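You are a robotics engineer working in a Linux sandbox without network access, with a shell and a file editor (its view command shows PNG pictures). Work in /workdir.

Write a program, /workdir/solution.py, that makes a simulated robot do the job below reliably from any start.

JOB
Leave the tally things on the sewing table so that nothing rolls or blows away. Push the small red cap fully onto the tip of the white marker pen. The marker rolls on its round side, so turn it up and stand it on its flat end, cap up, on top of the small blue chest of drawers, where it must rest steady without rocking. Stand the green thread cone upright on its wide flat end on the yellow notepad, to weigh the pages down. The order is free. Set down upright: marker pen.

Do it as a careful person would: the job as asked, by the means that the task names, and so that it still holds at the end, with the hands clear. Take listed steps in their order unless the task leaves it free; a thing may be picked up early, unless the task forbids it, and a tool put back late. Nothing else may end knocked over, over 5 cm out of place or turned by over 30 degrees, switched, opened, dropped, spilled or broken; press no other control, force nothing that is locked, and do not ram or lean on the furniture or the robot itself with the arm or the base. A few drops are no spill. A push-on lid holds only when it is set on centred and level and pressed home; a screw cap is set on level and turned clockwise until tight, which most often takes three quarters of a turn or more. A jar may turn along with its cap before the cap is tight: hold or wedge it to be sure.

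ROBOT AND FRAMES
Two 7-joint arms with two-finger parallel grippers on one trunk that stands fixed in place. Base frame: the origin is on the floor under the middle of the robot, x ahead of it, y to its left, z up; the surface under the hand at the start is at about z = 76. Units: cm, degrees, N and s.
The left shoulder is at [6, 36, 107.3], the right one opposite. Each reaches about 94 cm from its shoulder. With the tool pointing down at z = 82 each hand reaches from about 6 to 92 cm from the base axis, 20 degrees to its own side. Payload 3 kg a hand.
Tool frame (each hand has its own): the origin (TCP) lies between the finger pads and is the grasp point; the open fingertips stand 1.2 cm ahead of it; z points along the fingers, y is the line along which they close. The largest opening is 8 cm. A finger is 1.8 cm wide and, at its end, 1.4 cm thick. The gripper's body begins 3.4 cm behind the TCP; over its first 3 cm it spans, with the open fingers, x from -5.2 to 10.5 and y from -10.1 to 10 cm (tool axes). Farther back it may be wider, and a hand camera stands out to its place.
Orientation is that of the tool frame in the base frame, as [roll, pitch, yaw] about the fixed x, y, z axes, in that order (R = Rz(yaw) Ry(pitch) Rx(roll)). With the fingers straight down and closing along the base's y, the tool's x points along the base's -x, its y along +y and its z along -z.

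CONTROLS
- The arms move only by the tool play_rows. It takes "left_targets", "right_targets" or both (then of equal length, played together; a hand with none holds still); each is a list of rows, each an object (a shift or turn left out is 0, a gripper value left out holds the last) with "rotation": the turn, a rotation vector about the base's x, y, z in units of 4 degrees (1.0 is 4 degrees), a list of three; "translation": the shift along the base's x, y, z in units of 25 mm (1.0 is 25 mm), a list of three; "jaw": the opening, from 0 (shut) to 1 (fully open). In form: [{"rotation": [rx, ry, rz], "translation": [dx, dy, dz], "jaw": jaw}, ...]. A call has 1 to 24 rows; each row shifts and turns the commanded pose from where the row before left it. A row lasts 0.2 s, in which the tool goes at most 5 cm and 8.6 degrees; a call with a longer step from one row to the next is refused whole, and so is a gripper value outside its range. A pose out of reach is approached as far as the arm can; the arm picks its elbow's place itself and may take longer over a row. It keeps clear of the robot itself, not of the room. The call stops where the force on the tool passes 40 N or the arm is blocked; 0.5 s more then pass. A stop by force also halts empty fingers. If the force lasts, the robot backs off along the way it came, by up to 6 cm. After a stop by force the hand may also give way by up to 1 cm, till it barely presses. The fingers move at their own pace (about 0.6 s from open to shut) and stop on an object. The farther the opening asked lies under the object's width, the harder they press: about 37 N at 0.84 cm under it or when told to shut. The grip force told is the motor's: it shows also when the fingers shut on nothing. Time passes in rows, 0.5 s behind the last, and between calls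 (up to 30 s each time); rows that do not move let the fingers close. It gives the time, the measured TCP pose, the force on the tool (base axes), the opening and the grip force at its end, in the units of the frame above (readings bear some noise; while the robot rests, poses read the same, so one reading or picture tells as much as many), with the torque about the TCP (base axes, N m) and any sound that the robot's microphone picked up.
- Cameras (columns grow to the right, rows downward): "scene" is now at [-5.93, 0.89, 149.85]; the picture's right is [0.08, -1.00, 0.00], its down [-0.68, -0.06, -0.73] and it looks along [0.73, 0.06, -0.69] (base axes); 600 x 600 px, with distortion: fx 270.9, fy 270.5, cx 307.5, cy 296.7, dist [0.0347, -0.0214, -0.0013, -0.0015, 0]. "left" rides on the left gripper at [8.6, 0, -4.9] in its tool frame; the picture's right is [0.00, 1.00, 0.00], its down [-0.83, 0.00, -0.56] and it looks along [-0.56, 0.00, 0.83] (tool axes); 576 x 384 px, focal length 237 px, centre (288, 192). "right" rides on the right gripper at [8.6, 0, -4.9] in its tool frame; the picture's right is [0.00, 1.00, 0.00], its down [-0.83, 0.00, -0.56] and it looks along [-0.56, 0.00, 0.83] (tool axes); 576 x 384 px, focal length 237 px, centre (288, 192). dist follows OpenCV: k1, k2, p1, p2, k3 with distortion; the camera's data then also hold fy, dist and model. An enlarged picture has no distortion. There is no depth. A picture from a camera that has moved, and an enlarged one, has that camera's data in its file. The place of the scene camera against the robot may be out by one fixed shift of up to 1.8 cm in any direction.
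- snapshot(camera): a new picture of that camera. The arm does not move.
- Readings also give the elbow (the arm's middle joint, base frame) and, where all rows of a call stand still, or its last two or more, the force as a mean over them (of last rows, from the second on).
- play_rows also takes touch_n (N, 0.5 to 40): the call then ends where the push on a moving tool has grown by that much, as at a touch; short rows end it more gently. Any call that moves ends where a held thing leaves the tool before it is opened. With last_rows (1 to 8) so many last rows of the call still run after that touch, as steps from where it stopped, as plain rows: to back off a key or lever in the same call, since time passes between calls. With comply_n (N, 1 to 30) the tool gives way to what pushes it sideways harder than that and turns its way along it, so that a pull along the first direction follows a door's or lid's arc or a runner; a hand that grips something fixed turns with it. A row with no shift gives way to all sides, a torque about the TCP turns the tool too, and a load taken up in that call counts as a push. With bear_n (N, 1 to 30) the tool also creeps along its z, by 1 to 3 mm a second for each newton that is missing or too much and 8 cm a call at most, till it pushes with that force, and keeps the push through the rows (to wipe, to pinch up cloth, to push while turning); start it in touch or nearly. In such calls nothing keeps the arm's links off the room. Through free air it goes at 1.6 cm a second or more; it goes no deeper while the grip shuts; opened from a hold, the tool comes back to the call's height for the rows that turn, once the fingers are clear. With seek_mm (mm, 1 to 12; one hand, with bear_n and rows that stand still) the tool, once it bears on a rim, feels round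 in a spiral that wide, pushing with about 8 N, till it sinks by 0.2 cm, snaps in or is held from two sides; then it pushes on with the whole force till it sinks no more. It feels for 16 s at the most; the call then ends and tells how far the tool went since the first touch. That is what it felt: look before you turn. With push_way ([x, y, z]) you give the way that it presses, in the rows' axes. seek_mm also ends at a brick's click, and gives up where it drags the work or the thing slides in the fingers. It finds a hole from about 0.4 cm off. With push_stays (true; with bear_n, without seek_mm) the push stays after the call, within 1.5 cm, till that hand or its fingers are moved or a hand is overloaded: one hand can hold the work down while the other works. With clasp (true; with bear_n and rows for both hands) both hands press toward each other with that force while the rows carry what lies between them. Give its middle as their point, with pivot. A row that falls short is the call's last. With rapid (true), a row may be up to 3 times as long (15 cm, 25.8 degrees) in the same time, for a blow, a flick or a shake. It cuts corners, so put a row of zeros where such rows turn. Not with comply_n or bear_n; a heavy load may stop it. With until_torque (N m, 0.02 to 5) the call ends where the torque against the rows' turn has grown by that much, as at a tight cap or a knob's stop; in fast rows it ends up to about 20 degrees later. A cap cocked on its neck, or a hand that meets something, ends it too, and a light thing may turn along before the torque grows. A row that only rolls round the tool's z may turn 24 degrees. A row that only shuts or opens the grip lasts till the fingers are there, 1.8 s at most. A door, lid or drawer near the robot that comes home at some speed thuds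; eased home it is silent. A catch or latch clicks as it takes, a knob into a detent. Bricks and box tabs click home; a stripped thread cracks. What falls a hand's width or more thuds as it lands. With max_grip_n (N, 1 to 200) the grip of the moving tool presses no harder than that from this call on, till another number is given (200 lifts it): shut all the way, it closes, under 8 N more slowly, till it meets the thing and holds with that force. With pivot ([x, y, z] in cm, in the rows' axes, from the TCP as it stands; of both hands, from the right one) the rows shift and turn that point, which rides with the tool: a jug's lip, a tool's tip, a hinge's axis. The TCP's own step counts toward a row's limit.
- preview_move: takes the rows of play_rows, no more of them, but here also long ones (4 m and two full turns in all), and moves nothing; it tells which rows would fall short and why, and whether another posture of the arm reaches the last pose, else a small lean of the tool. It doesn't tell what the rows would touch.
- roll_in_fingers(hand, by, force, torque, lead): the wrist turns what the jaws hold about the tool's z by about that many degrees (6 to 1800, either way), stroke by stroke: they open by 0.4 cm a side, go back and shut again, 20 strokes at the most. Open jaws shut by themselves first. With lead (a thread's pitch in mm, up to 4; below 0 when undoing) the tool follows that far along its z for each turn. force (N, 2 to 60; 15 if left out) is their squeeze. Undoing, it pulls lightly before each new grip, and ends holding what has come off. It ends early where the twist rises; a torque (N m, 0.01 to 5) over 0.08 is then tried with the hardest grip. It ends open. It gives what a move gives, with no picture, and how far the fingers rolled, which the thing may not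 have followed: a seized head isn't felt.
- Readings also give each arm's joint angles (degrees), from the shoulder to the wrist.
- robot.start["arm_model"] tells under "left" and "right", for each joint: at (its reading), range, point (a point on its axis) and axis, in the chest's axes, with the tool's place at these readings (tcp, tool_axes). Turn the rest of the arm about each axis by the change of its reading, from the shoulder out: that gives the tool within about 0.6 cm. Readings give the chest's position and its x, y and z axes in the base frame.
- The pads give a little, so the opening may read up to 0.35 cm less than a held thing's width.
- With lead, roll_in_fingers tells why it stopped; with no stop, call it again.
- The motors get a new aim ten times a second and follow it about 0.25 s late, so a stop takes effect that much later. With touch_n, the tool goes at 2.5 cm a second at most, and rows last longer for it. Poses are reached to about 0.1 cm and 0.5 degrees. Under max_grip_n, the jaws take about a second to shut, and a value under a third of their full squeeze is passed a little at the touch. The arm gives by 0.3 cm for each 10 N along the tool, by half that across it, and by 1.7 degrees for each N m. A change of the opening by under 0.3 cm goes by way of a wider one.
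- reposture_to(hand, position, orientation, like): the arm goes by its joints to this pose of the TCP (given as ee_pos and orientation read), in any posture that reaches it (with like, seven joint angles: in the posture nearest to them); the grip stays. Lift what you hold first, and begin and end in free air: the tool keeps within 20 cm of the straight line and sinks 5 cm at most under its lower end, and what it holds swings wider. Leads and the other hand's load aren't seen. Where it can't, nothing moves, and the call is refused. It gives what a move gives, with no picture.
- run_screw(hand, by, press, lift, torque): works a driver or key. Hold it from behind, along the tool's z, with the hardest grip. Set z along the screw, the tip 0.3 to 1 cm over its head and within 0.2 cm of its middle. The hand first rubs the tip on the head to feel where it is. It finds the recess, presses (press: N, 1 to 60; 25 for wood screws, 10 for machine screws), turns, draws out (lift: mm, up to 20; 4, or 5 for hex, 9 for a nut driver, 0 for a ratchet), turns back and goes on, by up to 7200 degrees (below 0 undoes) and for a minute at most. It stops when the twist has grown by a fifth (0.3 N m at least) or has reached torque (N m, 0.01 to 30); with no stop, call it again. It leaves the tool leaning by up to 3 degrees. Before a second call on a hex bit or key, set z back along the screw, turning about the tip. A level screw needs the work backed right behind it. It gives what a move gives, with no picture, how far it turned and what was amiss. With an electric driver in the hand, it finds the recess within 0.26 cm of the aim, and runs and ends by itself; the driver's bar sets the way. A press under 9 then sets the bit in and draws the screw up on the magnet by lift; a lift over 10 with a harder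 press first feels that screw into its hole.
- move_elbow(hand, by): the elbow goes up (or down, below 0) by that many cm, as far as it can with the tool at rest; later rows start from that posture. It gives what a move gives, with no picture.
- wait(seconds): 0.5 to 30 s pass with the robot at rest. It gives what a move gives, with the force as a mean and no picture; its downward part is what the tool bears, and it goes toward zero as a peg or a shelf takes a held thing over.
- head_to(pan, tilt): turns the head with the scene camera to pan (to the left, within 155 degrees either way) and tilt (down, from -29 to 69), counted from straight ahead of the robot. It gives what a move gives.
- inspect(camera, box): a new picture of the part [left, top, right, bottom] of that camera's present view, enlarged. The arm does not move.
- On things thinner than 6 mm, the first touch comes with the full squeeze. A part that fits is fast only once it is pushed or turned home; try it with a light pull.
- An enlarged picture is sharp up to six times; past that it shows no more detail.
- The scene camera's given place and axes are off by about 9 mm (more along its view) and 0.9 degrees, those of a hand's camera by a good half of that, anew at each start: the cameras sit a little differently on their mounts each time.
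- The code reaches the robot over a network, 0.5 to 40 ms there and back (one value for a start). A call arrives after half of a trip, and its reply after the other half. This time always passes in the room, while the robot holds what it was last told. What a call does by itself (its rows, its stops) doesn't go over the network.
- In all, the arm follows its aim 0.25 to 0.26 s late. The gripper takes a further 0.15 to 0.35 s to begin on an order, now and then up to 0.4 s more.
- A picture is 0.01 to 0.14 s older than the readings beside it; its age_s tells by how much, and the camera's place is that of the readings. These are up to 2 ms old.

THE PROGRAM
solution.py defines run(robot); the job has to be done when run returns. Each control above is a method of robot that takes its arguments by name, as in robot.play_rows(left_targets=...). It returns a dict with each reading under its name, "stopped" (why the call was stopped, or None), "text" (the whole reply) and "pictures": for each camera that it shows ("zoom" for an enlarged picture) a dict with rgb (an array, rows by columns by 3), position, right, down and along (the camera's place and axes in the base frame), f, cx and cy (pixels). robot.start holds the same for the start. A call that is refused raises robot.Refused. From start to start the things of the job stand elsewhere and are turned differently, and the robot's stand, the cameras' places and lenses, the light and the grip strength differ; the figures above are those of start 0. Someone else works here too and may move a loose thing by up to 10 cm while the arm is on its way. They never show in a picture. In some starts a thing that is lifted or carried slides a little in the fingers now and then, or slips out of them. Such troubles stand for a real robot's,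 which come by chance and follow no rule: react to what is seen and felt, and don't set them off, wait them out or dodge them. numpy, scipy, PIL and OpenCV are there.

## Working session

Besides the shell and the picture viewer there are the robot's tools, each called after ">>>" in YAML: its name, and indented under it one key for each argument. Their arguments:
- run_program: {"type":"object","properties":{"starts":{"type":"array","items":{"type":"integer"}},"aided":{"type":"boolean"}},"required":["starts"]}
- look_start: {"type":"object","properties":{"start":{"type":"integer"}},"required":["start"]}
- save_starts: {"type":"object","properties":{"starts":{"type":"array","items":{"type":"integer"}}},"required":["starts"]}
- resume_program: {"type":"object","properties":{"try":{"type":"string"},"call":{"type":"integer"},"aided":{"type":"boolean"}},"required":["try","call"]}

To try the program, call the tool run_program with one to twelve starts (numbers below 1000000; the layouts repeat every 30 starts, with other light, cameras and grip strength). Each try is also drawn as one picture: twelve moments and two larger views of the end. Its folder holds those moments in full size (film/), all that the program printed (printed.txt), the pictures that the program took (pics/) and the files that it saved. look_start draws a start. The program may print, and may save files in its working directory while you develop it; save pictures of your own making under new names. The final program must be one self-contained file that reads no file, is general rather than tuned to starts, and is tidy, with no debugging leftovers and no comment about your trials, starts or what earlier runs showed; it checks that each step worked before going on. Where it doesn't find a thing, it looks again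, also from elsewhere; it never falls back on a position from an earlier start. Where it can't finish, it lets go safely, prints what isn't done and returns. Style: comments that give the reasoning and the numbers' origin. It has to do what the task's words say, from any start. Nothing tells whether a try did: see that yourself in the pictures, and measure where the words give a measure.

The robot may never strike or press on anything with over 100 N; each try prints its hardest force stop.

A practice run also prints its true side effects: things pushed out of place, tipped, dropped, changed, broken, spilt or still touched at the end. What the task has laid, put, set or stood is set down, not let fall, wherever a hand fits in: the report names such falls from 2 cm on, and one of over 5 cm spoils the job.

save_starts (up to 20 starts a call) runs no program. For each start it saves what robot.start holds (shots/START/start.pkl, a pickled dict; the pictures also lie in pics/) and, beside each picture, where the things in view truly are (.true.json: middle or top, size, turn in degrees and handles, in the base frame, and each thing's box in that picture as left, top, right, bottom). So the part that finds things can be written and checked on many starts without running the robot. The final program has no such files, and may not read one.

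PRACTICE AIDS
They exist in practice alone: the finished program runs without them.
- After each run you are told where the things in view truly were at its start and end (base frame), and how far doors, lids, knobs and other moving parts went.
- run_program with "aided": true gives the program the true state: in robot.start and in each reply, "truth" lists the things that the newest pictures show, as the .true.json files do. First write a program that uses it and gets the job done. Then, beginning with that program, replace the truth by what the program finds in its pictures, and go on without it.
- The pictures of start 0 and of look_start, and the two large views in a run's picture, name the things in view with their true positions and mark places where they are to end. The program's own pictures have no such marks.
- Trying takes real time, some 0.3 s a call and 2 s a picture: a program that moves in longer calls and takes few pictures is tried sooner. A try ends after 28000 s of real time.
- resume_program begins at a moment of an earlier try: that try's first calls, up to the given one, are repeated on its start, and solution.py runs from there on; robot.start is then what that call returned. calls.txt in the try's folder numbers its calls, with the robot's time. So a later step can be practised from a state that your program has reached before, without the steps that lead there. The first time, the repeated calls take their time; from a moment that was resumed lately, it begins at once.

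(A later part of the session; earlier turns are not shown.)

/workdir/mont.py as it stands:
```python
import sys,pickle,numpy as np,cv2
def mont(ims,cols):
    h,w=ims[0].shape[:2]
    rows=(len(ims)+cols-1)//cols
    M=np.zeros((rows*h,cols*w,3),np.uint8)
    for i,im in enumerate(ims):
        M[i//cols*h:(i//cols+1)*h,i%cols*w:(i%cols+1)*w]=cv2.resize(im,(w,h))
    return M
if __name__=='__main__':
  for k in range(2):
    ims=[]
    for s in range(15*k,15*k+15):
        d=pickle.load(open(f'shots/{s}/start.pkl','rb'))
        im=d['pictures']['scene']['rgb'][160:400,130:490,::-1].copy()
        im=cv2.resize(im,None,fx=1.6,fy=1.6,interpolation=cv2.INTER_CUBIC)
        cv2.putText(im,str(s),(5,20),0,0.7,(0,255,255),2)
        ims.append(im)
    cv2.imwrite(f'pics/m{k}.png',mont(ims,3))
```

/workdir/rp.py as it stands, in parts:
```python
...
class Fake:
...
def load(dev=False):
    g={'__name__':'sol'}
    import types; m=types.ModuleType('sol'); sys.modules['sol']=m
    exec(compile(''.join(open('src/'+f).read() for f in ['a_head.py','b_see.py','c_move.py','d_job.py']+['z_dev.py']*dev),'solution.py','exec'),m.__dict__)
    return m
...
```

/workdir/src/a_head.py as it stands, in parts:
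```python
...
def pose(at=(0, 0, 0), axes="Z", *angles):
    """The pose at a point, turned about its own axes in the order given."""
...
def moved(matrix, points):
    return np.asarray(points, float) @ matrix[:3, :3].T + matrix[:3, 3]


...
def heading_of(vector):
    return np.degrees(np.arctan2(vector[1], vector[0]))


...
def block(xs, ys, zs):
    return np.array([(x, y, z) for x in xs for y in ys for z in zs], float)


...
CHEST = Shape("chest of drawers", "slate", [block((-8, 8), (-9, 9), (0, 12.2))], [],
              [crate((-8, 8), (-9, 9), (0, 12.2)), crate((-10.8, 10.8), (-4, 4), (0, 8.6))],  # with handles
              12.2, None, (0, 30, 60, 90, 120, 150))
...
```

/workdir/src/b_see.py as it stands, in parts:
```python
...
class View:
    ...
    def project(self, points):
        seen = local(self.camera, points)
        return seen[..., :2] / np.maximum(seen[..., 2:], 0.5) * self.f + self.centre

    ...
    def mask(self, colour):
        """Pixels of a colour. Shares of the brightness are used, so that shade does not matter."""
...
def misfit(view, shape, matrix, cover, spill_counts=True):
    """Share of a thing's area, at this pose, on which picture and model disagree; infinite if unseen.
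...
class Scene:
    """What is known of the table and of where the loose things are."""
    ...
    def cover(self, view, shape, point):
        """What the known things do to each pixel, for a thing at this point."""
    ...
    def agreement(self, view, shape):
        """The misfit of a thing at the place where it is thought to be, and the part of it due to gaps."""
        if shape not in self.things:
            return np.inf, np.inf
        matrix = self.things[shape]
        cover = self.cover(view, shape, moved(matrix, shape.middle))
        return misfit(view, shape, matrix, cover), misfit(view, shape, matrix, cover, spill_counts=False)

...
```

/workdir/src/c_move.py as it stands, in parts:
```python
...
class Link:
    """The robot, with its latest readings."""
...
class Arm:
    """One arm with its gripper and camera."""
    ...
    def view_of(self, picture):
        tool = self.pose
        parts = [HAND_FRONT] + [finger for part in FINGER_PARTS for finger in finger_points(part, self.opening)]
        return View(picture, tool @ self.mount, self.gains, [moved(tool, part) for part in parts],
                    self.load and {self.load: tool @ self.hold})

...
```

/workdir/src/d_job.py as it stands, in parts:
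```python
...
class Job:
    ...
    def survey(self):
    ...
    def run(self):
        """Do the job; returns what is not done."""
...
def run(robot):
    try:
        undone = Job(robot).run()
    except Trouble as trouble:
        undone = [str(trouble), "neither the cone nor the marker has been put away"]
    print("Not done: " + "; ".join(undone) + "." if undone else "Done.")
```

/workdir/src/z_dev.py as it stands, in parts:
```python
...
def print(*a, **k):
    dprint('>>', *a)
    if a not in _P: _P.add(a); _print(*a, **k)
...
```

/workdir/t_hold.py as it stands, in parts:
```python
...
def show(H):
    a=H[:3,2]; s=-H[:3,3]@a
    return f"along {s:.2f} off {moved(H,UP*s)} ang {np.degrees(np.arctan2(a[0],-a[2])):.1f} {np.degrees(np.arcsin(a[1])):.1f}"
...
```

```bash
cd /workdir && sed -n 350,385p src/d_job.py; cat lg.sh tr.py pc.py; ./lg.sh 29 46 170 | tail -40; python3 tr.py 29 46 77 81 left 'small parts chest' 'marker pen'; cat t_plan.py; cat t_drop3.py
```

```text
            watching = arm if self.focus(arm, shape) else None
        raise Trouble(f"the {shape.name} was never where the last look had shown it")

    def confirm(self, arm, shape):
        """Measure a thing afresh; returns by how much its place had to be put right."""
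        before = self.scene.things[shape]
        if self.focus(arm, shape):
            after = self.scene.things[shape]
            shift = moved(after, shape.middle) - moved(before, shape.middle)
            if np.linalg.norm(shift) < 0.8 and after[:3, 2] @ before[:3, 2] > 0.99:
                return shift
        raise Trouble(f"the {shape.name} has been moved")

    def take(self, shape, stages=None):
        """Grip a thing in a way that suits the stages that stages() names, or else in any; returns the arm."""
        opening = GRIPS[shape].opening if stages else 8.0
        arm, grip = self.approach(shape, opening, stages)
        hover = drawn_back(grip, HOVER)
        arm.travel([hover])
        try:
            # The last look is from between the fingers, where it is the most exact. A stop takes effect
            # 0.25 s late, so the last bit, where the fingertips come near the table, is crept.
            for short, step in ((0.7, 0.5), (0, 0.1)):
                grip = shifted(grip, self.confirm(arm, shape))
                touched = arm.play([drawn_back(grip, short)], cm=step, touch_n=4)
                if touched and np.linalg.norm((arm.aim - grip)[:3]) > 0.4:
                    raise Trouble(f"the fingers touched something on their way to the {shape.name}")
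            arm.grip(0)
            if not (GRIPS[shape].fits(arm.opening) if stages else arm.opening > 1):
                raise Trouble(f"the fingers shut to {arm.opening:.1f} cm, which is not the {shape.name}'s width")
        except Trouble:
            arm.grip(opening)
            arm.play([hover], cm=1.0)
            raise
        arm.load, arm.hold = shape, settled(np.linalg.inv(arm.pose) @ self.scene.remove(shape))
        return arm
#!/bin/bash
# lg.sh RUN START : condensed log
f=$(ls -d runs/$(printf %03d $1)_start$2)
( [ -f $f/dev.txt ] && cat $f/dev.txt || cat $f/printed.txt ) | grep -v 'binding strip' | grep -v '^  File\|^    [a-z~^]\|^ *[~^]' | sed 's/the force on the tool changed by as much as was asked; the commanded pose now lies on the row.s line, as far along as the tool got/TOUCH/; s/ err//g; s/  */ /g; s/ 0\. \]/]/g' | cut -c1-${3:-200}
"""tr.py RUN START a b : readings and truth per call"""
import sys,pickle,numpy as np
np.set_printoptions(precision=2,suppress=True,linewidth=200)
st,log=pickle.load(open('runs/%03d_start%s/log.pkl'%(int(sys.argv[1]),sys.argv[2]),'rb'))
a,b=int(sys.argv[3]),int(sys.argv[4]); h=sys.argv[5]; names=sys.argv[6:]
for i in range(a,min(b,len(log))+1):
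    n,k,r=log[i-1]
    if 'time' not in r: print(i,n,[(t['name'],t['centre'],t['tilt']) for nm in names for t in r.get('truth') or [] if nm in t['name']]); continue
    T={t['name']:t for t in r.get('truth') or []}
    rows=k.get(h+'_targets')
    print(i,n,len(rows) if rows else '',r['time'],r[h+'_ee_pos'],r[h+'_orientation'],'F',r[h+'_force'],'o',r[h+'_opening'],r[h+'_grip_force'],[l for l in r['text'].split('\n') if 'heard' in l or 'stopped' in l or 'left the' in l],[(x,t['centre'],t['tilt']) for nm in names for x,t in T.items() if nm in x])
"""pc.py RUN START call... : the pictures of these calls"""
import pickle,cv2,sys,os
from mont import mont
os.path.exists('pics/show.png') and os.remove('pics/show.png')
st,log=pickle.load(open('runs/%03d_start%s/log.pkl'%(int(sys.argv[1]),sys.argv[2]),'rb'))
ims=[]
for c in map(int,sys.argv[3:]):
    while not log[c-1][2].get('pictures'): c+=1
    P=log[c-1][2]['pictures']; p=P.get('zoom') or list(P.values())[-1]
    im=cv2.resize(p['rgb'][...,::-1].copy(),(480,320),interpolation=cv2.INTER_AREA); cv2.putText(im,str(c),(5,20),0,.6,(0,255,255),2); ims.append(im)
cv2.imwrite('pics/show.png',mont(ims,3 if len(ims)>4 else 2))
>> Setback: the fingers touched something on their way to the marker pen.
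#151 recover 0.0s 
 #151 plan 0.3s left marker pen []
 #151 plan 0.0s right marker pen []
 #152 travel 0.1s left #0 [ 73.87 33.82 103. -25. 0. 15. ] q [ 3 36 0 70 -5 88 -21] t=181.5
 #155 look 0.7s left chest [ 3.16 -1.64] | cap [-0.01 -0.03 0.05] | notep [ 0.65 -1.04] | green [-0.03 -0.1] | marke [-0.06 -0.02]L
 #155 peer 0.7s 
 #155 plan 0.3s left marker pen []
 #155 plan 0.1s right marker pen []
>> Setback: no hand can take the marker pen where it has to go.
#155 recover 0.0s 
 #155 plan 0.3s left marker pen []
 #155 plan 0.1s right marker pen []
 #156 travel 0.0s left #0 [ 73.84 33.89 103. -25. 0. 15. ] q [ 3 36 0 71 -5 88 -21] t=184.3
 #159 look 0.7s left chest [ 3.16 -1.64] | cap [-0.01 -0.03 0.05] | notep [ 0.65 -1.04] | green [-0.03 -0.1] | marke [-0.09 -0.03]L
 #159 peer 0.8s 
 #159 plan 0.3s left marker pen []
 #159 plan 0.1s right marker pen []
 #159 plan 0.5s left marker pen [(-54, -12), (111, 30), (-54, -12), (111, 30), (-54, -12), (-54, 0)]
 #160 travel 0.1s left #0 [ 73.07 30.13 91. -53.73 0. -12. ] q [ -7 30 12 105 6 39 -56] t=188.2
 #161 look 0.2s left chest [ 3.16 -1.64] | cap [-0.01 -0.03 0.05] | notep [ 0.65 -1.04] | green [-0.03 -0.1] | marke [-0.09 -0.03]L
 #162 focus 0.2s marker pen True [-0.13 0.01] tilt 90.0/90 at [73.8, 27.5, 76.9]
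 #162 plan 0.5s left marker pen [(-54, -12), (-54, -12), (111, 30), (-54, -12), (111, 30), (-54, 0)]
 #163 travel 0.0s left #0 [ 73.05 30.17 84.41 -54.02 0. -12. ] q [ -7 36 11 105 5 32 -56] t=190.8
 #164 focus 0.2s marker pen True [-0.08 -0.05] tilt 90.0/90 at [73.8, 27.5, 76.9]
 #165 STOP stopped in row 13 (left hand): TOUCH []
>> Setback: the fingers touched something on their way to the marker pen.
#167 recover 0.0s 
 #167 plan 0.3s left marker pen []
 #167 plan 0.0s right marker pen []
 #168 travel 0.1s left #0 [ 73.86 33.86 103. -25. 0. 15. ] q [ 4 36 -1 70 -5 88 -21] t=200.3
 #171 look 0.7s left chest [ 3.16 -1.64] | cap [-0.01 -0.03 0.05] | notep [ 0.65 -1.04] | green [-0.03 -0.1] | marke [-0.07 0.02]L
 #171 peer 0.7s 
 #171 plan 0.3s left marker pen []
 #171 plan 0.1s right marker pen []
>> Setback: no hand can take the marker pen where it has to go.
#171 recover 0.0s 
#172 travel 0.0s left #0 [ 61.3 27.82 108.18 0. 0.] q [ 9 1 0 115 0 63 8] t=203.6
#173 look 0.5s left chest [ 3.16 -1.64] | cap [-0.01 -0.03 0.05] | notep [ 0.65 -1.04] | green [-0.03 -0.1] | marke [-0.07 0.02]L
>> Not done: the marker does not stand capped on the chest.
77 play_rows 5 86.9 [72.87, 30.24, 84.39] [-180.0, 12.2, 125.7] F [0.0, 0.8, -0.5] o 8.01 0.0 [] [('small parts chest', [87.2, 23.1, 82.1], 0), ('marker pen', [73.8, 27.5, 76.9], 90)]
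78 inspect [('small parts chest', [87.2, 23.1, 82.1], 0), ('marker pen', [73.8, 27.5, 76.9], 90)]
79 play_rows 13 90.5 [73.51, 29.44, 78.54] [-180.0, 12.3, 125.7] F [0.1, -0.1, 0.5] o 8.01 0.1 ["stopped in row 13 (left hand): the force on the tool changed by as much as was asked; the commanded pose now lies on the row's line, as far along as the tool got"] [('small parts chest', [87.2, 23.1, 82.1], 0), ('marker pen', [73.8, 27.5, 76.9], 90)]
80 play_rows 3 91.6 [73.51, 29.44, 78.55] [180.0, 12.2, 125.7] F [-0.3, 0.3, -0.3] o 8.01 0.1 [] [('small parts chest', [87.2, 23.1, 82.1], 0), ('marker pen', [73.8, 27.5, 76.9], 90)]
81 play_rows 6 93.3 [73.07, 30.18, 84.43] [-179.9, 11.8, 125.8] F [-1.4, 0.5, 0.3] o 8.01 0.0 [] [('small parts chest', [87.2, 23.1, 82.1], 0), ('marker pen', [73.8, 27.5, 76.9], 90)]
"""Planner test with true poses and a kinematic stand-in for the robot."""
from rp import *
import json,time
np.set_printoptions(precision=0,suppress=True,linewidth=200)
m=load(); globals().update({k:v for k,v in m.__dict__.items() if not k.startswith('__')})
N={'marker pen':PEN,'marker cap':CAP,'small parts chest':CHEST,'green thread cone':CONE,'tally pad':PAD}
class Rb:
    Refused=KeyError
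def setup(s):
    d=pickle.load(open(f'shots/{s}/start.pkl','rb')); r=Rb(); r.start=d; j=Job(r)
    th={}
    for c in('left','right','scene'):
        for t in json.load(open(f'shots/{s}/pics/000_{c}.true.json'))['things']: th[t['name']]=t
    yaw=45 if s==14 else 0
    T=pose(np.array(th['marker cap']['centre'])*[1,1,0]+[0,0,76],'Z',yaw)@pose((-6,-19.8,0))
    j.scene=Scene(T)
    for a,o in zip(j.arms,j.arms[::-1]): a.scene,a.other=j.scene,o
    for n,sh in N.items():
        t=th[n]; M=(pose(t['centre'],'ZY',t['yaw']+90,90) if sh is PEN else pose(t['centre'],'Z',t['yaw']+90*(sh is CAP)))@pose(-UP*sh.height/2)
        if sh is CAP: M=M@pose((-.2,0,0))
        j.scene.things[sh]=M
    return j
OUT=[]
def play(self,stances,opening=None,cm=3.,degrees=7.,**o):
    steps=subdivide(np.vstack([self.aim,stances]),2,6)
    if self.load and len(stances)==4 and np.linalg.norm((steps[-1]-self.aim)[:2])>5 and self.load is not CONE: OUT.append('~'+'/'.join('%.0f,%.0f'%(self.scene.from_edge(p[:3]),p[2]-76) for p in np.array(stances)[[0,1,3]]))
    q,miss,_=self.chain.follow(self.reading('joint angles')[None],steps[None])
    self.aim=steps[-1]; T=tool_pose(self.aim); R=self.link.readings
    R[self.name+'_joint angles']=q[0,-1]; R[self.name+'_ee_pos']=T[:3,3]; R[self.name+'_orientation']=Rotation.from_matrix(T[:3,:3]).as_euler('xyz',degrees=True)
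    if opening is not None: R[self.name+'_opening']=opening
    if miss.max()>.5: OUT.append('MISS%.1f'%miss.max())
    if o.get('touch_n')==2:
        self.aim=shifted(self.aim,UP*1.2); R[self.name+'_ee_pos']=self.aim[:3]; return 'touch'
def grip(self,o,**k): self.link.readings[self.name+'_opening']=o or self.width
Job.survey=lambda s:None
Arm.play=play; Arm.grip=grip
Job.look=lambda *a:None; Job.check_hold=lambda *a:None; Job.press_home=lambda s,arm:arm.go([shifted(arm.aim,-UP*1.5)]) or True; Arm.close_up=lambda *a:None
def focus(self,arm,shape,p=None): arm.width=GRIPS[shape].width; return True
Job.focus=focus
_t=Arm.travel
def travel(self,goals,opening=None):
    a=self.aim; p=None
    i=_t(self,goals,opening)
    c=self.cost(self.aim[None,None].repeat(2,1),self.reading('joint angles'),self.opening,self.scene.obstacles(),self.load and (self.load,self.hold))[0][0]
    if np.abs(a-self.aim)[:2].max()>1 or abs(a[2]-self.aim[2])<.1: OUT.append(f"{self.name[0]}{'#%d'%i if i else ''}{self.aim[[0,1,3,5]].round().astype(int).tolist()}c{c:.0f}".replace(' ',''))
    return i
Arm.travel=travel
if __name__=='__main__':
  for s in map(int,sys.argv[1:]) if len(sys.argv)>1 else range(30):
    j=setup(s); OUT.clear(); t0=time.time()
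    try:
        OUT.append(str(j.run()))
    except Trouble as e: OUT.append('TROUBLE '+str(e))
    print(s,' '.join(OUT),'%.0fs'%(time.time()-t0),flush=True)
"""whole recovery from a dropped thing, with the kinematic stand-in"""
from t_plan import *
import t_plan,collections,io,contextlib
seed=int(sys.argv[1]); rng=np.random.default_rng(seed+100); out=collections.defaultdict(list)
exec(open('t_drop.py').read().split('out=collections.defaultdict(list)\n')[1].split('for s in range')[0])
def give(self,arm):
    M=arm.pose@arm.hold; M[2,3]-=min(p[:,2].min() for p in arm.load.parts(M))-76
    self.scene.things[arm.load]=M; arm.load=arm.hold=None; arm.link.readings[arm.name+'_opening']=4.5
    arm.go([shifted(arm.aim,UP*np.clip(CLEAR_Z-arm.aim[2],4,12))]); OUT.append('LAID')
Job.give_up_load=give
Scene.forget=lambda s,sh:None
_lg=Job.let_go
for s in range(seed%2,30,2):
  for kind in sys.argv[2:]:
    j=setup(s); th=j.scene.things; c0=th[CAP][:3,3]; mid=moved(th[PEN],PEN.middle); spot=j.free_spots(PEN,mid)[0][0]; step=j.marker_step
    if kind!='cone': th[CONE]=pose(j.spots_on(PAD)[0][0])
    if kind=='pen': sh=PEN; th[PEN]=lay(j,PEN,moved(th[PEN],UP*6),spot,4)
    if kind=='cap': sh=CAP; th[PEN]=pose(spot); th[CAP]=lay(j,CAP,c0,spot,4)
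    if kind=='capped': sh=CAPPED; del th[PEN],th[CAP]; th[CAPPED]=lay(j,CAPPED,spot,th[CHEST][:3,3],5); j.loose=[CHEST,CONE,PAD,CAPPED]
    if kind=='cone': sh=CONE; th[CONE]=lay(j,CONE,th[CONE][:3,3],th[PAD][:3,3],4); step=j.cone_step
    M0=th[sh].copy(); p=moved(th[sh],UP*sh.height/2); gap=CHEST.prisms[0].distance(local(th[CHEST],p))
    OUT.clear(); f=io.StringIO()
    with contextlib.redirect_stdout(f): ok=j.attempt(step)
    n=OUT.count('LAID')
    out[kind].append(('ok'+'L'*n) if ok else f"[{s}:FAIL{'L'*n}(gap{gap:.0f},{np.round(local(j.scene.table,p)).astype(int).tolist()},h{heading_of(M0[:3,2]):.0f}) {f.getvalue().strip().splitlines()[-1][9:50]}]")

    print(kind,s,out[kind][-1],flush=True)
```

```bash
cd /workdir && ./lg.sh 29 46 190 | head -90
```

```text
#5 look 3.6s left chest [ 17.89 -37.53] | cap [-0.01 -0.03 0.05] | marke [-0.11 -0.03]L
#5 look 0.5s right chest [ 3.46 -1.94] | cap [-0.01 -0.03 0.05] | marke [-0.11 -0.03]L | green [0.43 0.06] | notep [ 0.65 -1.04]
 #5 plan 1.1s right green cone [(-60, 45), (-75, 45), (-75, 60), (-90, 60), (-90, 45), (-60, 60)]
 #6 travel 0.1s right #0 [ 66.51 -35.72 91. -60. 0. 45. ] q [-10 38 0 88 33 87 38] t=10.7
 #7 look 0.3s right chest [ 3.46 -1.94] | cap [-0.01 -0.03 0.05] | marke [-0.11 -0.03]L | green [0.01 0.17] | notep [ 0.65 -1.04]
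 #8 focus 0.2s green cone True [0.07 0.02] tilt 0.0/0 at [63.6, -31.5, 82.0]
 #8 plan 1.1s right green cone [(-60, 45), (-75, 60), (-75, 45), (-90, 60), (-60, 60), (-45, 45)]
 #9 travel 0.0s right #0 [ 66.14 -35.77 90.15 -60. 0. 45. ] q [-10 38 0 90 33 86 37] t=13.5
 #10 focus 0.2s green cone True [-0.01 -0.07] tilt 0.0/0 at [63.6, -31.5, 82.0]
 #12 focus 0.2s green cone True [-0.03 0.08] tilt 0.0/0 at [63.6, -31.5, 82.0]
#14 take 3.3s 
#19 check_hold 0.5s green cone along 9.40 off [-0.12 0. -0.12] ang 45.0 0.1 clipy 0.81 open 5.0 [-0.01 0.08 -0.13] tilt 0.1/0 at [63.7, -31.5, 85.8]
 #39 travel 0.1s right #0 [ 84.79 -19.48 90.4 -105. 0.09 45.04] q [ 3 53 3 69 52 53 79] t=39.3
 #40 check_hold 0.5s green cone along 9.51 off [-0.14 -0.07 -0.14] ang 45.2 -0.2 clipy 0.81 open 5.01 [ 0.04 0. -0.22] tilt 0.2/0 at [84.5, -19.4, 87.1]
 #41 look 0.1s right chest [ 3.46 -1.94] | cap [-0.01 -0.03 0.05] | marke [-0.11 -0.03]L | notep [ 0.65 -1.04]
 #45 STOP stopped in row 7 (right hand): TOUCH []
 #49 look 0.3s right chest [ 3.46 -1.94] | cap [-0.01 -0.03 0.05] | marke [-0.11 -0.03]L | notep [ 0.65 -1.04] | green [ 0.05 -0.14]
 #50 focus 0.2s green cone True [-0.03 -0.1] tilt 0.0/0 at [84.7, -19.5, 82.8]
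#50 set_down 1.5s 
#51 travel 0.1s right #0 [ 56.33 -25.96 110.46 0. 0.] q [ 10 -7 2 122 0 65 11] t=56.1
#52 look 0.5s right chest [ 3.46 -1.94] | cap [-0.01 -0.03 0.05] | marke [-0.11 -0.03]L | notep [ 0.65 -1.04] | green [-0.03 -0.1]
 #52 plan 2.2s left marker pen [(35, -18), (35, -12), (35, -12), (35, -18), (35, -12), (35, -5)]
 #53 travel 0.1s left #0 [ 65.26 29.8 91. 34.73 0. -18. ] q [ 13 17 -6 126 -24 25 62] t=61.0
 #54 look 0.1s left chest [ 3.46 -1.94] | cap [-0.01 -0.03 0.05] | marke [-0.11 -0.03]L | notep [ 0.65 -1.04] | green [-0.03 -0.1]
 #55 focus 0.3s marker pen True [-0.04 -0.12] tilt 90.0/90 at [66.9, 30.9, 76.9]
 #55 plan 2.5s left marker pen [(35, -18), (35, -12), (35, -12), (35, -18), (35, -12), (23, -18)]
 #56 travel 0.0s left #0 [ 65.32 29.73 84.28 34.56 0. -18. ] q [ 14 26 -9 125 -28 18 67] t=65.4
 #57 focus 0.3s marker pen True [-0.04 -0.12] tilt 90.0/90 at [66.9, 30.9, 76.9]
 #58 MOVED marker pen [66.9, 30.9, 76.9] 124.0 -> [73.8, 27.5, 76.9] -9.0 tilt 90 t=68.7
 #59 focus 0.0s marker pen False n/a
>> Setback: the marker pen has been moved.
#61 recover 0.0s 
 #62 travel 0.1s left #0 [ 70.96 34.22 103. 0. 0. 15. ] q [-7 30 11 81 -4 84 4] t=74.2
 #65 look 0.7s left chest [ 3.46 -1.94] | cap [-0.01 -0.03 0.05] | notep [ 0.65 -1.04] | green [-0.03 -0.1] | marke [-0.08 -0.08]L
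#65 peer 0.8s 
 #65 plan 0.3s left marker pen []
 #65 plan 0.1s right marker pen []
 #66 travel 0.0s left #0 [ 73.78 33.44 103. 0. 0. 15. ] q [-5 36 10 70 -5 89 5] t=76.6
 #69 look 0.7s left chest [ 3.46 -1.94] | cap [-0.01 -0.03 0.05] | notep [ 0.65 -1.04] | green [-0.03 -0.1] | marke [-0.05 -0.07]L
 #69 peer 0.7s 
 #69 plan 0.3s left marker pen []
 #69 plan 0.1s right marker pen []
>> Setback: no hand can take the marker pen where it has to go.
#69 recover 0.0s 
 #69 plan 0.3s left marker pen []
 #69 plan 0.1s right marker pen []
 #70 travel 0.0s left #0 [ 73.8 33.45 103. 0. 0. 15. ] q [-5 36 10 70 -5 89 5] t=79.5
 #73 look 0.6s left chest [ 3.46 -1.94] | cap [-0.01 -0.03 0.05] | notep [ 0.65 -1.04] | green [-0.03 -0.1] | marke [-0.07 -0.08]L
 #73 peer 0.7s 
 #73 plan 0.3s left marker pen []
 #73 plan 0.1s right marker pen []
 #73 plan 0.6s left marker pen [(-54, -12), (111, 30), (-54, -12), (-54, -12), (111, 30), (-54, 0)]
 #74 travel 0.1s left #0 [ 73.12 30.08 91. -54.22 0. -12. ] q [-20 31 25 105 -5 38 -49] t=84.1
 #75 look 0.2s left chest [ 3.46 -1.94] | cap [-0.01 -0.03 0.05] | notep [ 0.65 -1.04] | green [-0.03 -0.1] | marke [-0.07 -0.08]L
 #76 focus 0.3s marker pen True [-0.11 0.02] tilt 90.0/90 at [73.8, 27.5, 76.9]
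 #76 plan 0.6s left marker pen [(-54, -12), (-54, -12), (111, 30), (-54, -12), (111, 30), (-54, 0)]
 #77 travel 0.0s left #0 [ 73.07 30.18 84.41 -54.17 0. -12. ] q [-18 38 23 105 -7 32 -49] t=86.9
 #78 focus 0.2s marker pen True [-0.26 0.24] tilt 90.0/90 at [73.8, 27.5, 76.9]
 #79 STOP stopped in row 13 (left hand): TOUCH []
>> Setback: the fingers touched something on their way to the marker pen.
#81 recover 0.0s 
 #81 plan 0.3s left marker pen []
 #81 plan 0.0s right marker pen []
 #82 travel 0.1s left #0 [ 73.63 34.16 103. -25. 0. 15. ] q [ -4 36 11 70 -11 88 -18] t=95.9
 #85 look 0.8s left chest [ 3.46 -1.94] | cap [-0.01 -0.03 0.05] | notep [ 0.65 -1.04] | green [-0.03 -0.1] | marke [-0.11 -0.02]L
 #85 peer 0.9s 
 #85 plan 0.3s left marker pen []
 #85 plan 0.1s right marker pen []
>> Setback: no hand can take the marker pen where it has to go.
#85 recover 0.0s 
 #85 plan 0.3s left marker pen []
 #85 plan 0.1s right marker pen []
 #86 travel 0.0s left #0 [ 73.8 33.9 103. -25. 0. 15. ] q [ -4 37 11 70 -11 89 -18] t=98.9
 #89 look 1.1s left chest [ 3.46 -1.94] | cap [-0.01 -0.03 0.05] | notep [ 0.65 -1.04] | green [-0.03 -0.1] | marke [-0.07 -0.01]L
 #89 peer 1.2s 
 #89 plan 0.3s left marker pen []
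 #89 plan 0.1s right marker pen []
 #89 plan 0.8s left marker pen [(-54, -12), (111, 30), (-54, -12), (-54, -12), (111, 30), (-54, 0)]
 #90 travel 0.1s left #0 [ 73.11 30.14 91. -54.02 0. -12. ] q [-16 31 22 105 -3 39 -50] t=103.6
 #91 look 0.3s left chest [ 3.46 -1.94] | cap [-0.01 -0.03 0.05] | notep [ 0.65 -1.04] | green [-0.03 -0.1] | marke [-0.07 -0.01]L
 #92 focus 0.4s marker pen True [-0.13 -0.09] tilt 90.0/90 at [73.8, 27.5, 76.9]
 #92 plan 0.8s left marker pen [(-54, -12), (-54, -12), (111, 30), (-54, -12), (111, 30), (-54, 0)]
 #93 travel 0.0s left #0 [ 73.05 30.07 84.41 -53.99 0. -12. ] q [-14 38 20 104 -5 32 -50] t=106.7
 #94 focus 0.3s marker pen True [-0.02 -0.05] tilt 90.0/90 at [73.8, 27.5, 76.9]
 #95 STOP stopped in row 13 (left hand): TOUCH []
>> Setback: the fingers touched something on their way to the marker pen.
#97 recover 0.0s 
 #97 plan 0.3s left marker pen []
 #97 plan 0.0s right marker pen []
 #98 travel 0.1s left #0 [ 73.93 33.86 103. -25. 0. 15. ] q [ -2 36 8 70 -10 88 -19] t=115.8
```

```bash
cd /workdir && cat rp.py; cat > /tmp/v.py <<'E'
import pickle,cv2
from mont import mont
st,log=pickle.load(open('runs/029_start46/log.pkl','rb'))
ims=[st['pictures'][c]['rgb'][...,::-1].copy() for c in('left','right')]
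for c in (54,63,75,85):
    while not (log[c-1][0]=='snapshot'): c-=1
    p=list(log[c-1][2]['pictures'].values())[-1]; im=p['rgb'][...,::-1].copy(); cv2.putText(im,str(c),(5,20),0,.6,(0,255,255),2); ims.append(im)
cv2.imwrite('pics/show.png',mont(ims,2))
print([t for t in st['truth'] if 'chest' in t['name']])
E
PYTHONPATH=. python3 /tmp/v.py
```

```text
"""Replay a logged run against the current sources (as far as the calls agree)."""
import pickle,sys,numpy as np
class End(BaseException): pass
class Fake:
    class Refused(Exception): pass
    def __init__(s,d,upto=None):
        s.start,s.log=pickle.load(open(d+'/log.pkl','rb')); s.i=0; s.upto=upto or len(s.log)
    def __getattr__(s,name):
        def f(**k):
            if s.i>=s.upto: raise End()
            n,kk,r=s.log[s.i]
            if n!=name: print('DIVERGED at',s.i,n,name); raise End()
            s.i+=1; return r
        return f
def load(dev=False):
    g={'__name__':'sol'}
    import types; m=types.ModuleType('sol'); sys.modules['sol']=m
    exec(compile(''.join(open('src/'+f).read() for f in ['a_head.py','b_see.py','c_move.py','d_job.py']+['z_dev.py']*dev),'solution.py','exec'),m.__dict__)
    return m
def job_at(d,upto,dev=False):
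    m=load(dev); r=Fake(d,upto); j=m.Job(r)
    try: j.run()
    except End: pass
    return m,jTraceback (most recent call last):
  File "/tmp/v.py", line 1, in <module>
    import pickle,cv2
ModuleNotFoundError: No module named 'cv2'
```

View /workdir/pics/show.png

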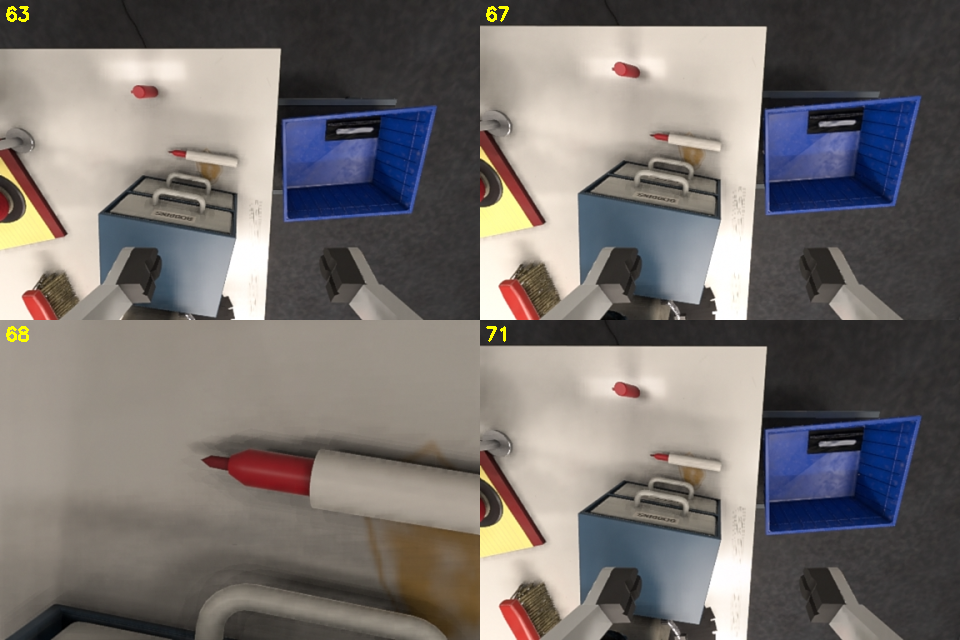

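```bash
cd /workdir && PYTHONPATH=.:$PYTHONPATH python3 /tmp/v.py && cat > /tmp/w.py <<'E'
from rp import *
np.set_printoptions(precision=2,suppress=True,linewidth=200)
m=load()
_m=m.Scene.match
def match(self,view,shape,point,floor):
    r=_m(self,view,shape,point,floor)
    if shape is m.CHEST: print('  match',point,'->',round(r[0],3),None if r[1] is None else (r[1][:3,3],round(m.heading_of(r[1][:3,0]))),'known',np.round(self.agreement(view,shape),3), 'truth', round(m.misfit(view,shape,TR,self.cover(view,shape,m.moved(TR,shape.middle))),3))
    return r
m.Scene.match=match
r=Fake('runs/029_start46',90)
t=[t for t in r.start['truth'] if 'chest' in t['name']][0]; print(t)
TR=m.pose(np.array(t['centre'])*[1,1,0]+[0,0,76],'Z',t['yaw'])
_l=m.Job.look
def look(s,a,v=None): print('look',r.i,a.name); _l(s,a,v)
m.Job.look=look
j=m.Job(r)
try: j.run()
except End: pass
E
PYTHONPATH=.:$PYTHONPATH python3 /tmp/w.py
```

```text
[{'name': 'small parts chest', 'centre': [87.2, 23.1, 82.1], 'size': [16.0, 18.0, 12.2], 'yaw': 168.0, 'tilt': 0, 'foot_top_z': [76.0, 88.2]}]
{'name': 'small parts chest', 'centre': [87.2, 23.1, 82.1], 'size': [16.0, 18.0, 12.2], 'yaw': 168.0, 'tilt': 0, 'foot_top_z': [76.0, 88.2]}
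look 0 left
  match [100.72  22.5   82.1 ] -> 0.6 (array([96.24, 24.27, 76.  ]), 42) known [inf inf] truth 0.588
  match [105.81 -18.57  82.1 ] -> 0.267 (array([105.09, -14.43,  76.  ]), 116) known [inf inf] truth 0.588
look 5 right
  match [89.47 23.4  82.1 ] -> 0.155 (array([90.66, 21.16, 76.  ]), -32) known [0.42 0.3 ] truth 0.205
  match [105.4 -21.3  82.1] -> 0.246 (array([110.68, -21.12,  76.  ]), 36) known [0.42 0.3 ] truth 0.205
look 6 right
look 40 right
look 48 right
look 51 right
  match [89.92 24.57 82.1 ] -> 0.142 (array([90.88, 22.18, 76.  ]), -28) known [0.16 0.1 ] truth 0.194
look 53 left
Setback: the marker pen has been moved.
look 62 left
  match [91.98 25.09 82.1 ] -> 0.419 (array([88.74, 26.14, 76.  ]), -40) known [0.53 0.22] truth 0.421
look 66 left
  match [92.08 24.57 82.1 ] -> 0.413 (array([88.85, 24.23, 76.  ]), 8) known [0.49 0.18] truth 0.403
Setback: no hand can take the marker pen where it has to go.
look 70 left
  match [90.9  23.23 82.1 ] -> 0.297 (array([87.63, 23.1 , 76.  ]), -12) known [0.37 0.18] truth 0.294
look 74 left
  match [96.67 20.47 82.1 ] -> 0.447 (array([88.98, 22.97, 76.  ]), -5) known [0.34 0.3 ] truth 0.32
Setback: the fingers touched something on their way to the marker pen.
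look 82 left
  match [91.73 23.31 82.1 ] -> 0.3 (array([87.51, 23.83, 76.  ]), -22) known [0.33 0.15] truth 0.298
  match [109.5   35.87  82.1 ] -> 1.803 (array([103.4 ,  35.88,  76.  ]), -29) known [0.33 0.15] truth 0.298
Setback: no hand can take the marker pen where it has to go.
look 86 left
  match [92.31 23.23 82.1 ] -> 0.288 (array([89.53, 24.66, 76.  ]), 15) known [0.32 0.14] truth 0.294
  match [109.76  35.9   82.1 ] -> 1.775 (array([103.75,  34.74,  76.  ]), 84) known [0.32 0.14] truth 0.294
look 90 left
```

View /workdir/pics/show.png

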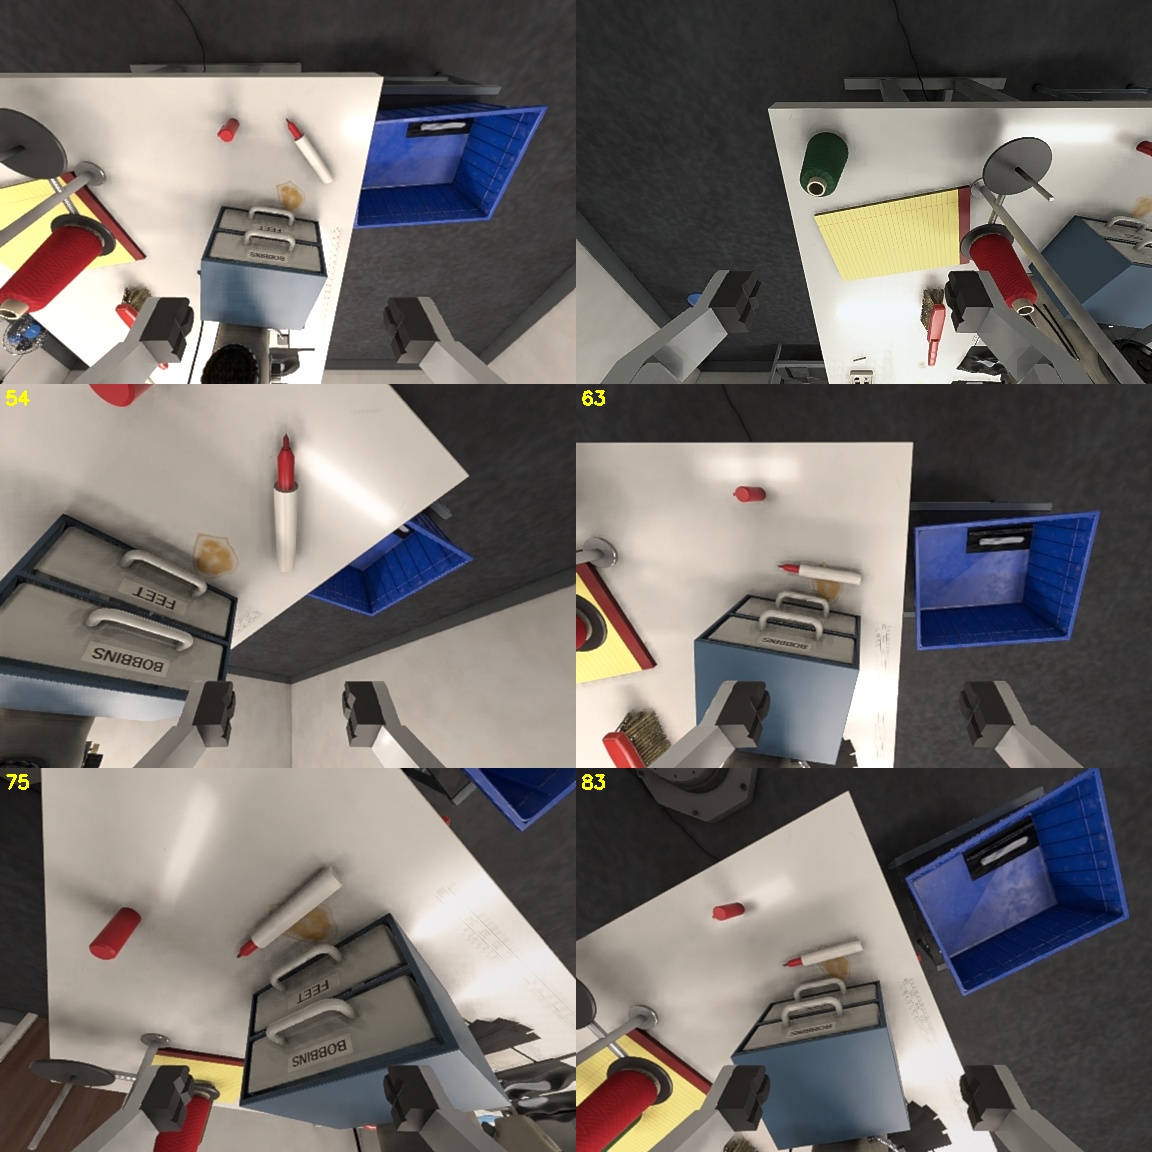

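```bash
cd /workdir && cat t_start.py; ls shots | wc -l; ls shots | sort -n | tr '\n' ' '; python3 - <<'E'
import glob,re,numpy as np,pickle,json
for s in range(30):
    th={}
    for c in('left','right','scene'):
        for t in json.load(open(f'shots/{s}/pics/000_{c}.true.json'))['things']: th[t['name']]=t
    t=th['small parts chest']; print(s,t['centre'][:2],t['yaw'],end=' | ')
print()
for f in sorted(glob.glob('runs/02[0-9]_start*/dev.txt')):
    e=[np.hypot(*map(float,x.split()[:2])) for x in re.findall(r'chest err \[([^\]]*)\]',open(f).read())]
    if e: print(f[5:-8],'first %.1f last %.1f med %.1f'%(e[1],e[-1],np.median(e)),end=' | ') if max(e[1:])>1 else 0
E
```

```text
"""Survey on saved starts: mount quality, table pose and what the first looks find."""
from rp import *
import json,glob
np.set_printoptions(precision=1,suppress=True,linewidth=200)
m=load(); globals().update({k:v for k,v in m.__dict__.items() if not k.startswith('__')})
N={'marker pen':PEN,'marker cap':CAP,'small parts chest':CHEST,'green thread cone':CONE,'tally pad':PAD}
class Rb: Refused=KeyError
for s in map(int,sys.argv[1:]):
    d=pickle.load(open(f'shots/{s}/start.pkl','rb')); r=Rb(); r.start=d; j=Job(r)
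    for a in j.arms: a.close_up=lambda pts,a=a: d['pictures'][a.name]
    th={}
    for c in('left','right','scene'):
        for t in json.load(open(f'shots/{s}/pics/000_{c}.true.json'))['things']: th[t['name']]=t
    j.survey()
    T=j.scene.table
    o=f"{s} q {[round(0,2) for a in j.arms]} yaw {heading_of(T[:,0]):.1f} cap {local(T,th['marker cap']['centre'])[:2]}".replace('np.float64','')
    for n,sh in N.items():
        M=j.scene.things.get(sh)
        if M is None: o+=f' | {sh.name[:5]} -'; continue
        e=np.linalg.norm(moved(M,UP*sh.height/2)-th[n]['centre'])
        o+=f' | {sh.name[:5]} {e:.1f}'+'L'*(not stands(M))+' BAD'*int(e>2)
    print(o,flush=True)
80
0 1 2 3 4 5 6 7 8 9 10 11 12 13 14 15 16 17 18 19 20 21 22 23 24 25 26 27 28 29 30 31 32 33 34 35 36 37 38 39 100 101 102 103 104 105 106 107 108 109 110 111 112 113 114 115 116 117 118 119 120 121 122 123 124 125 126 127 128 129 134 139 149 155 161 164 172 185 194 224 0 [79.3, 28.1] -99.0 | 1 [78.5, 12.6] 126.0 | 2 [83.1, 5.2] -179.0 | 3 [79.4, 24.6] 80.0 | 4 [81.9, 20.8] -95.0 | 5 [70.5, 8.1] -1.0 | 6 [82.9, 10.3] 5.0 | 7 [80.4, 26.8] -19.0 | 8 [75.6, 13.1] -67.0 | 9 [85.0, 15.0] -16.0 | 10 [83.9, 12.3] 8.0 | 11 [74.0, 19.0] 180.0 | 12 [80.6, 34.7] 1.0 | 13 [76.8, 14.5] 175.0 | 14 [38.7, 61.9] -128.0 | 15 [86.1, 26.6] -106.0 | 16 [87.2, 23.1] 168.0 | 17 [76.6, 11.4] -14.0 | 18 [81.8, 18.2] -87.0 | 19 [71.9, 7.6] -105.0 | 20 [79.1, 14.9] 84.0 | 21 [79.3, 12.4] 120.0 | 22 [71.1, 12.9] 165.0 | 23 [82.0, 7.5] -53.0 | 24 [81.3, 24.4] 153.0 | 25 [85.1, 29.2] -170.0 | 26 [83.5, 15.7] 98.0 | 27 [78.4, 25.6] -90.0 | 28 [77.3, 14.7] -88.0 | 29 [80.5, 18.0] -85.0 | 
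025_start115 first 2.9 last 2.9 med 2.9 | 029_start46 first 4.0 last 3.6 med 3.7 | 
```

```bash
cd /workdir && cat > t_chest.py <<'E'
"""Chest estimate along the looks of logged runs (no-load snapshots)."""
from rp import *
import json,glob,os
np.set_printoptions(precision=1,suppress=True,linewidth=200)
m=load(); globals().update({k:v for k,v in m.__dict__.items() if not k.startswith('__')})
class Rb: Refused=KeyError
def cases():
    for s in sorted(map(int,os.listdir('shots'))):
        d=pickle.load(open(f'shots/{s}/start.pkl','rb')); th={}
        for c in('left','right','scene'):
            for t in json.load(open(f'shots/{s}/pics/000_{c}.true.json'))['things']: th[t['name']]=t
        yield f's{s}',d,[],th['small parts chest']
    for f in sorted(glob.glob('runs/02[3-9]_start*/log.pkl')+glob.glob('runs/03*_start*/log.pkl')):
        d,log=pickle.load(open(f,'rb')); t=[t for t in d.get('truth') or [] if 'chest' in t['name']]
        if t and 'left' in d.get('pictures',{}) and d['time']==0: yield f[5:-8].replace('_start','/'),d,log,t[0]
CACHE='data/chest_cases.pkl'
if sys.argv[1]=='make':
    out=[]
    for name,d,log,t in cases():
        r=Rb(); r.start=d; j=Job(r); Job.look=lambda *a:None; j.survey()
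        V=[(a.name,{k:v for k,v in d.items() if k.startswith(a.name)},d['pictures'][a.name]) for a in j.arms]
        R=dict(d)
        for n,k,rep in log:
            R.update(rep)
            if n=='snapshot' and k['camera']!='scene':
                h=k['camera']; tt=[x for x in rep.get('truth') or [] if 'chest' in x['name']]
                if tt and np.linalg.norm(np.subtract(tt[0]['centre'],t['centre']))>.5: break
                if R[h+'_grip_force']<5: V.append((h,{k:v for k,v in R.items() if k.startswith(h)},rep['pictures'][h]))
        out.append((name,t,j.scene.table,{a.name:(a.mount,a.gains) for a in j.arms},V[:9]))
    pickle.dump(out,open(CACHE,'wb')); print(len(out)); sys.exit()
def arm_of(h,R,cal):
    a=Arm.__new__(Arm); a.name=h; a.link=Link.__new__(Link); a.link.readings=R; a.mount,a.gains=cal[h]; a.load=a.hold=None; return a
if __name__=='__main__':
  part=int(sys.argv[1]); E=[]
  for name,t,table,cal,V in pickle.load(open(CACHE,'rb'))[part::2]:
    j=Job.__new__(Job); j.scene=Scene(table); j.loose=[CHEST]; es=[]
    TR=pose(np.array(t['centre'])*[1,1,0]+[0,0,76],'Z',t['yaw']); C=block((-8,8),(-9,9),(0,))
    for h,R,p in V:
        a=arm_of(h,R,cal); j.look(a,a.view_of(p)); M=j.scene.things.get(CHEST)
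        es.append(np.nan if M is None else cdist(moved(M,C),moved(TR,C)).min(1).max())
    E.append((es[1],es[-1],len(es)))
    if not np.max(es[1:])<1.6: print(name,t['yaw'],np.array(es),flush=True)
  E=np.array(E); print('after survey',np.nanpercentile(E[:,0],[50,75,90,100]).round(2).tolist(),'missing',np.isnan(E[:,0]).sum(),'end of runs',np.nanpercentile(E[E[:,2]>2,1],[50,75,90,100]).round(2).tolist())
E
export OMP_NUM_THREADS=1; time python3 t_chest.py make; ls -la data/chest_cases.pkl; (python3 t_chest.py 0 > /tmp/c0 & python3 t_chest.py 1 > /tmp/c1; wait); cat /tmp/c0 /tmp/c1
```

```text
117
-rw-r--r-- 1 agent agent 327597031 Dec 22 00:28 data/chest_cases.pkl
s122 -179.0 [nan nan]
after survey [0.43, 0.62, 0.74, 1.07] missing 1 end of runs [0.38, 0.45, 0.62, 0.65]
s103 175.0 [1.8 1.8]
s115 -170.0 [6.2 6.2]
025/115 -170.0 [6.2 6.2 6.2 6.2 6.2 6.2 6.2 6.2 6.2]
029/46 168.0 [38.9  7.9  7.9  7.9  7.9  7.9  7.9  7.9  7.9]
after survey [0.44, 0.59, 1.01, 7.86] missing 0 end of runs [0.51, 0.64, 2.55, 7.86]
real	3m51.757s
user	2m54.387s
sys	0m57.635s
```

```bash
cd /workdir && cat > /tmp/v.py <<'E'
import sys; sys.argv=['x','none']
from t_chest import *
from mont import mont
ims=[]
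for name,t,table,cal,V in pickle.load(open(CACHE,'rb')):
    if name in('s122','s103','s115','029/46'):
        TR=pose(np.array(t['centre'])*[1,1,0]+[0,0,76],'Z',t['yaw'])
        for h,R,p in V[:2]+V[4:6]*0:
            v=arm_of(h,R,cal).view_of(p); im=p['rgb'][...,::-1].copy(); mk=v.mask('slate')
            im[mk]=(0.5*im[mk]+[127,0,127]).astype(np.uint8)
            cov=Scene(table).cover(v,CHEST,moved(TR,CHEST.middle)); im[cov&2>0,1]=(im[cov&2>0,1]*.6+90).astype(np.uint8)
            for q in v.project(moved(TR,CHEST.coloured[0])): cv2.circle(im,tuple(q.astype(int).tolist()),2,(0,255,255),-1)
            c=v.project(moved(TR,CHEST.middle)); x=int(np.clip(c[0]-130,0,576-260)); y=int(np.clip(c[1]-100,0,384-200))
            im=cv2.resize(im[y:y+200,x:x+260],None,fx=1.5,fy=1.5); cv2.putText(im,name+h,(5,20),0,.6,(0,255,255),2); ims.append(im)
cv2.imwrite('pics/show.png',mont(ims,4))
E
rm -f pics/show.png; PYTHONPATH=.:$PYTHONPATH python3 /tmp/v.py
```

```text
(no output)
```

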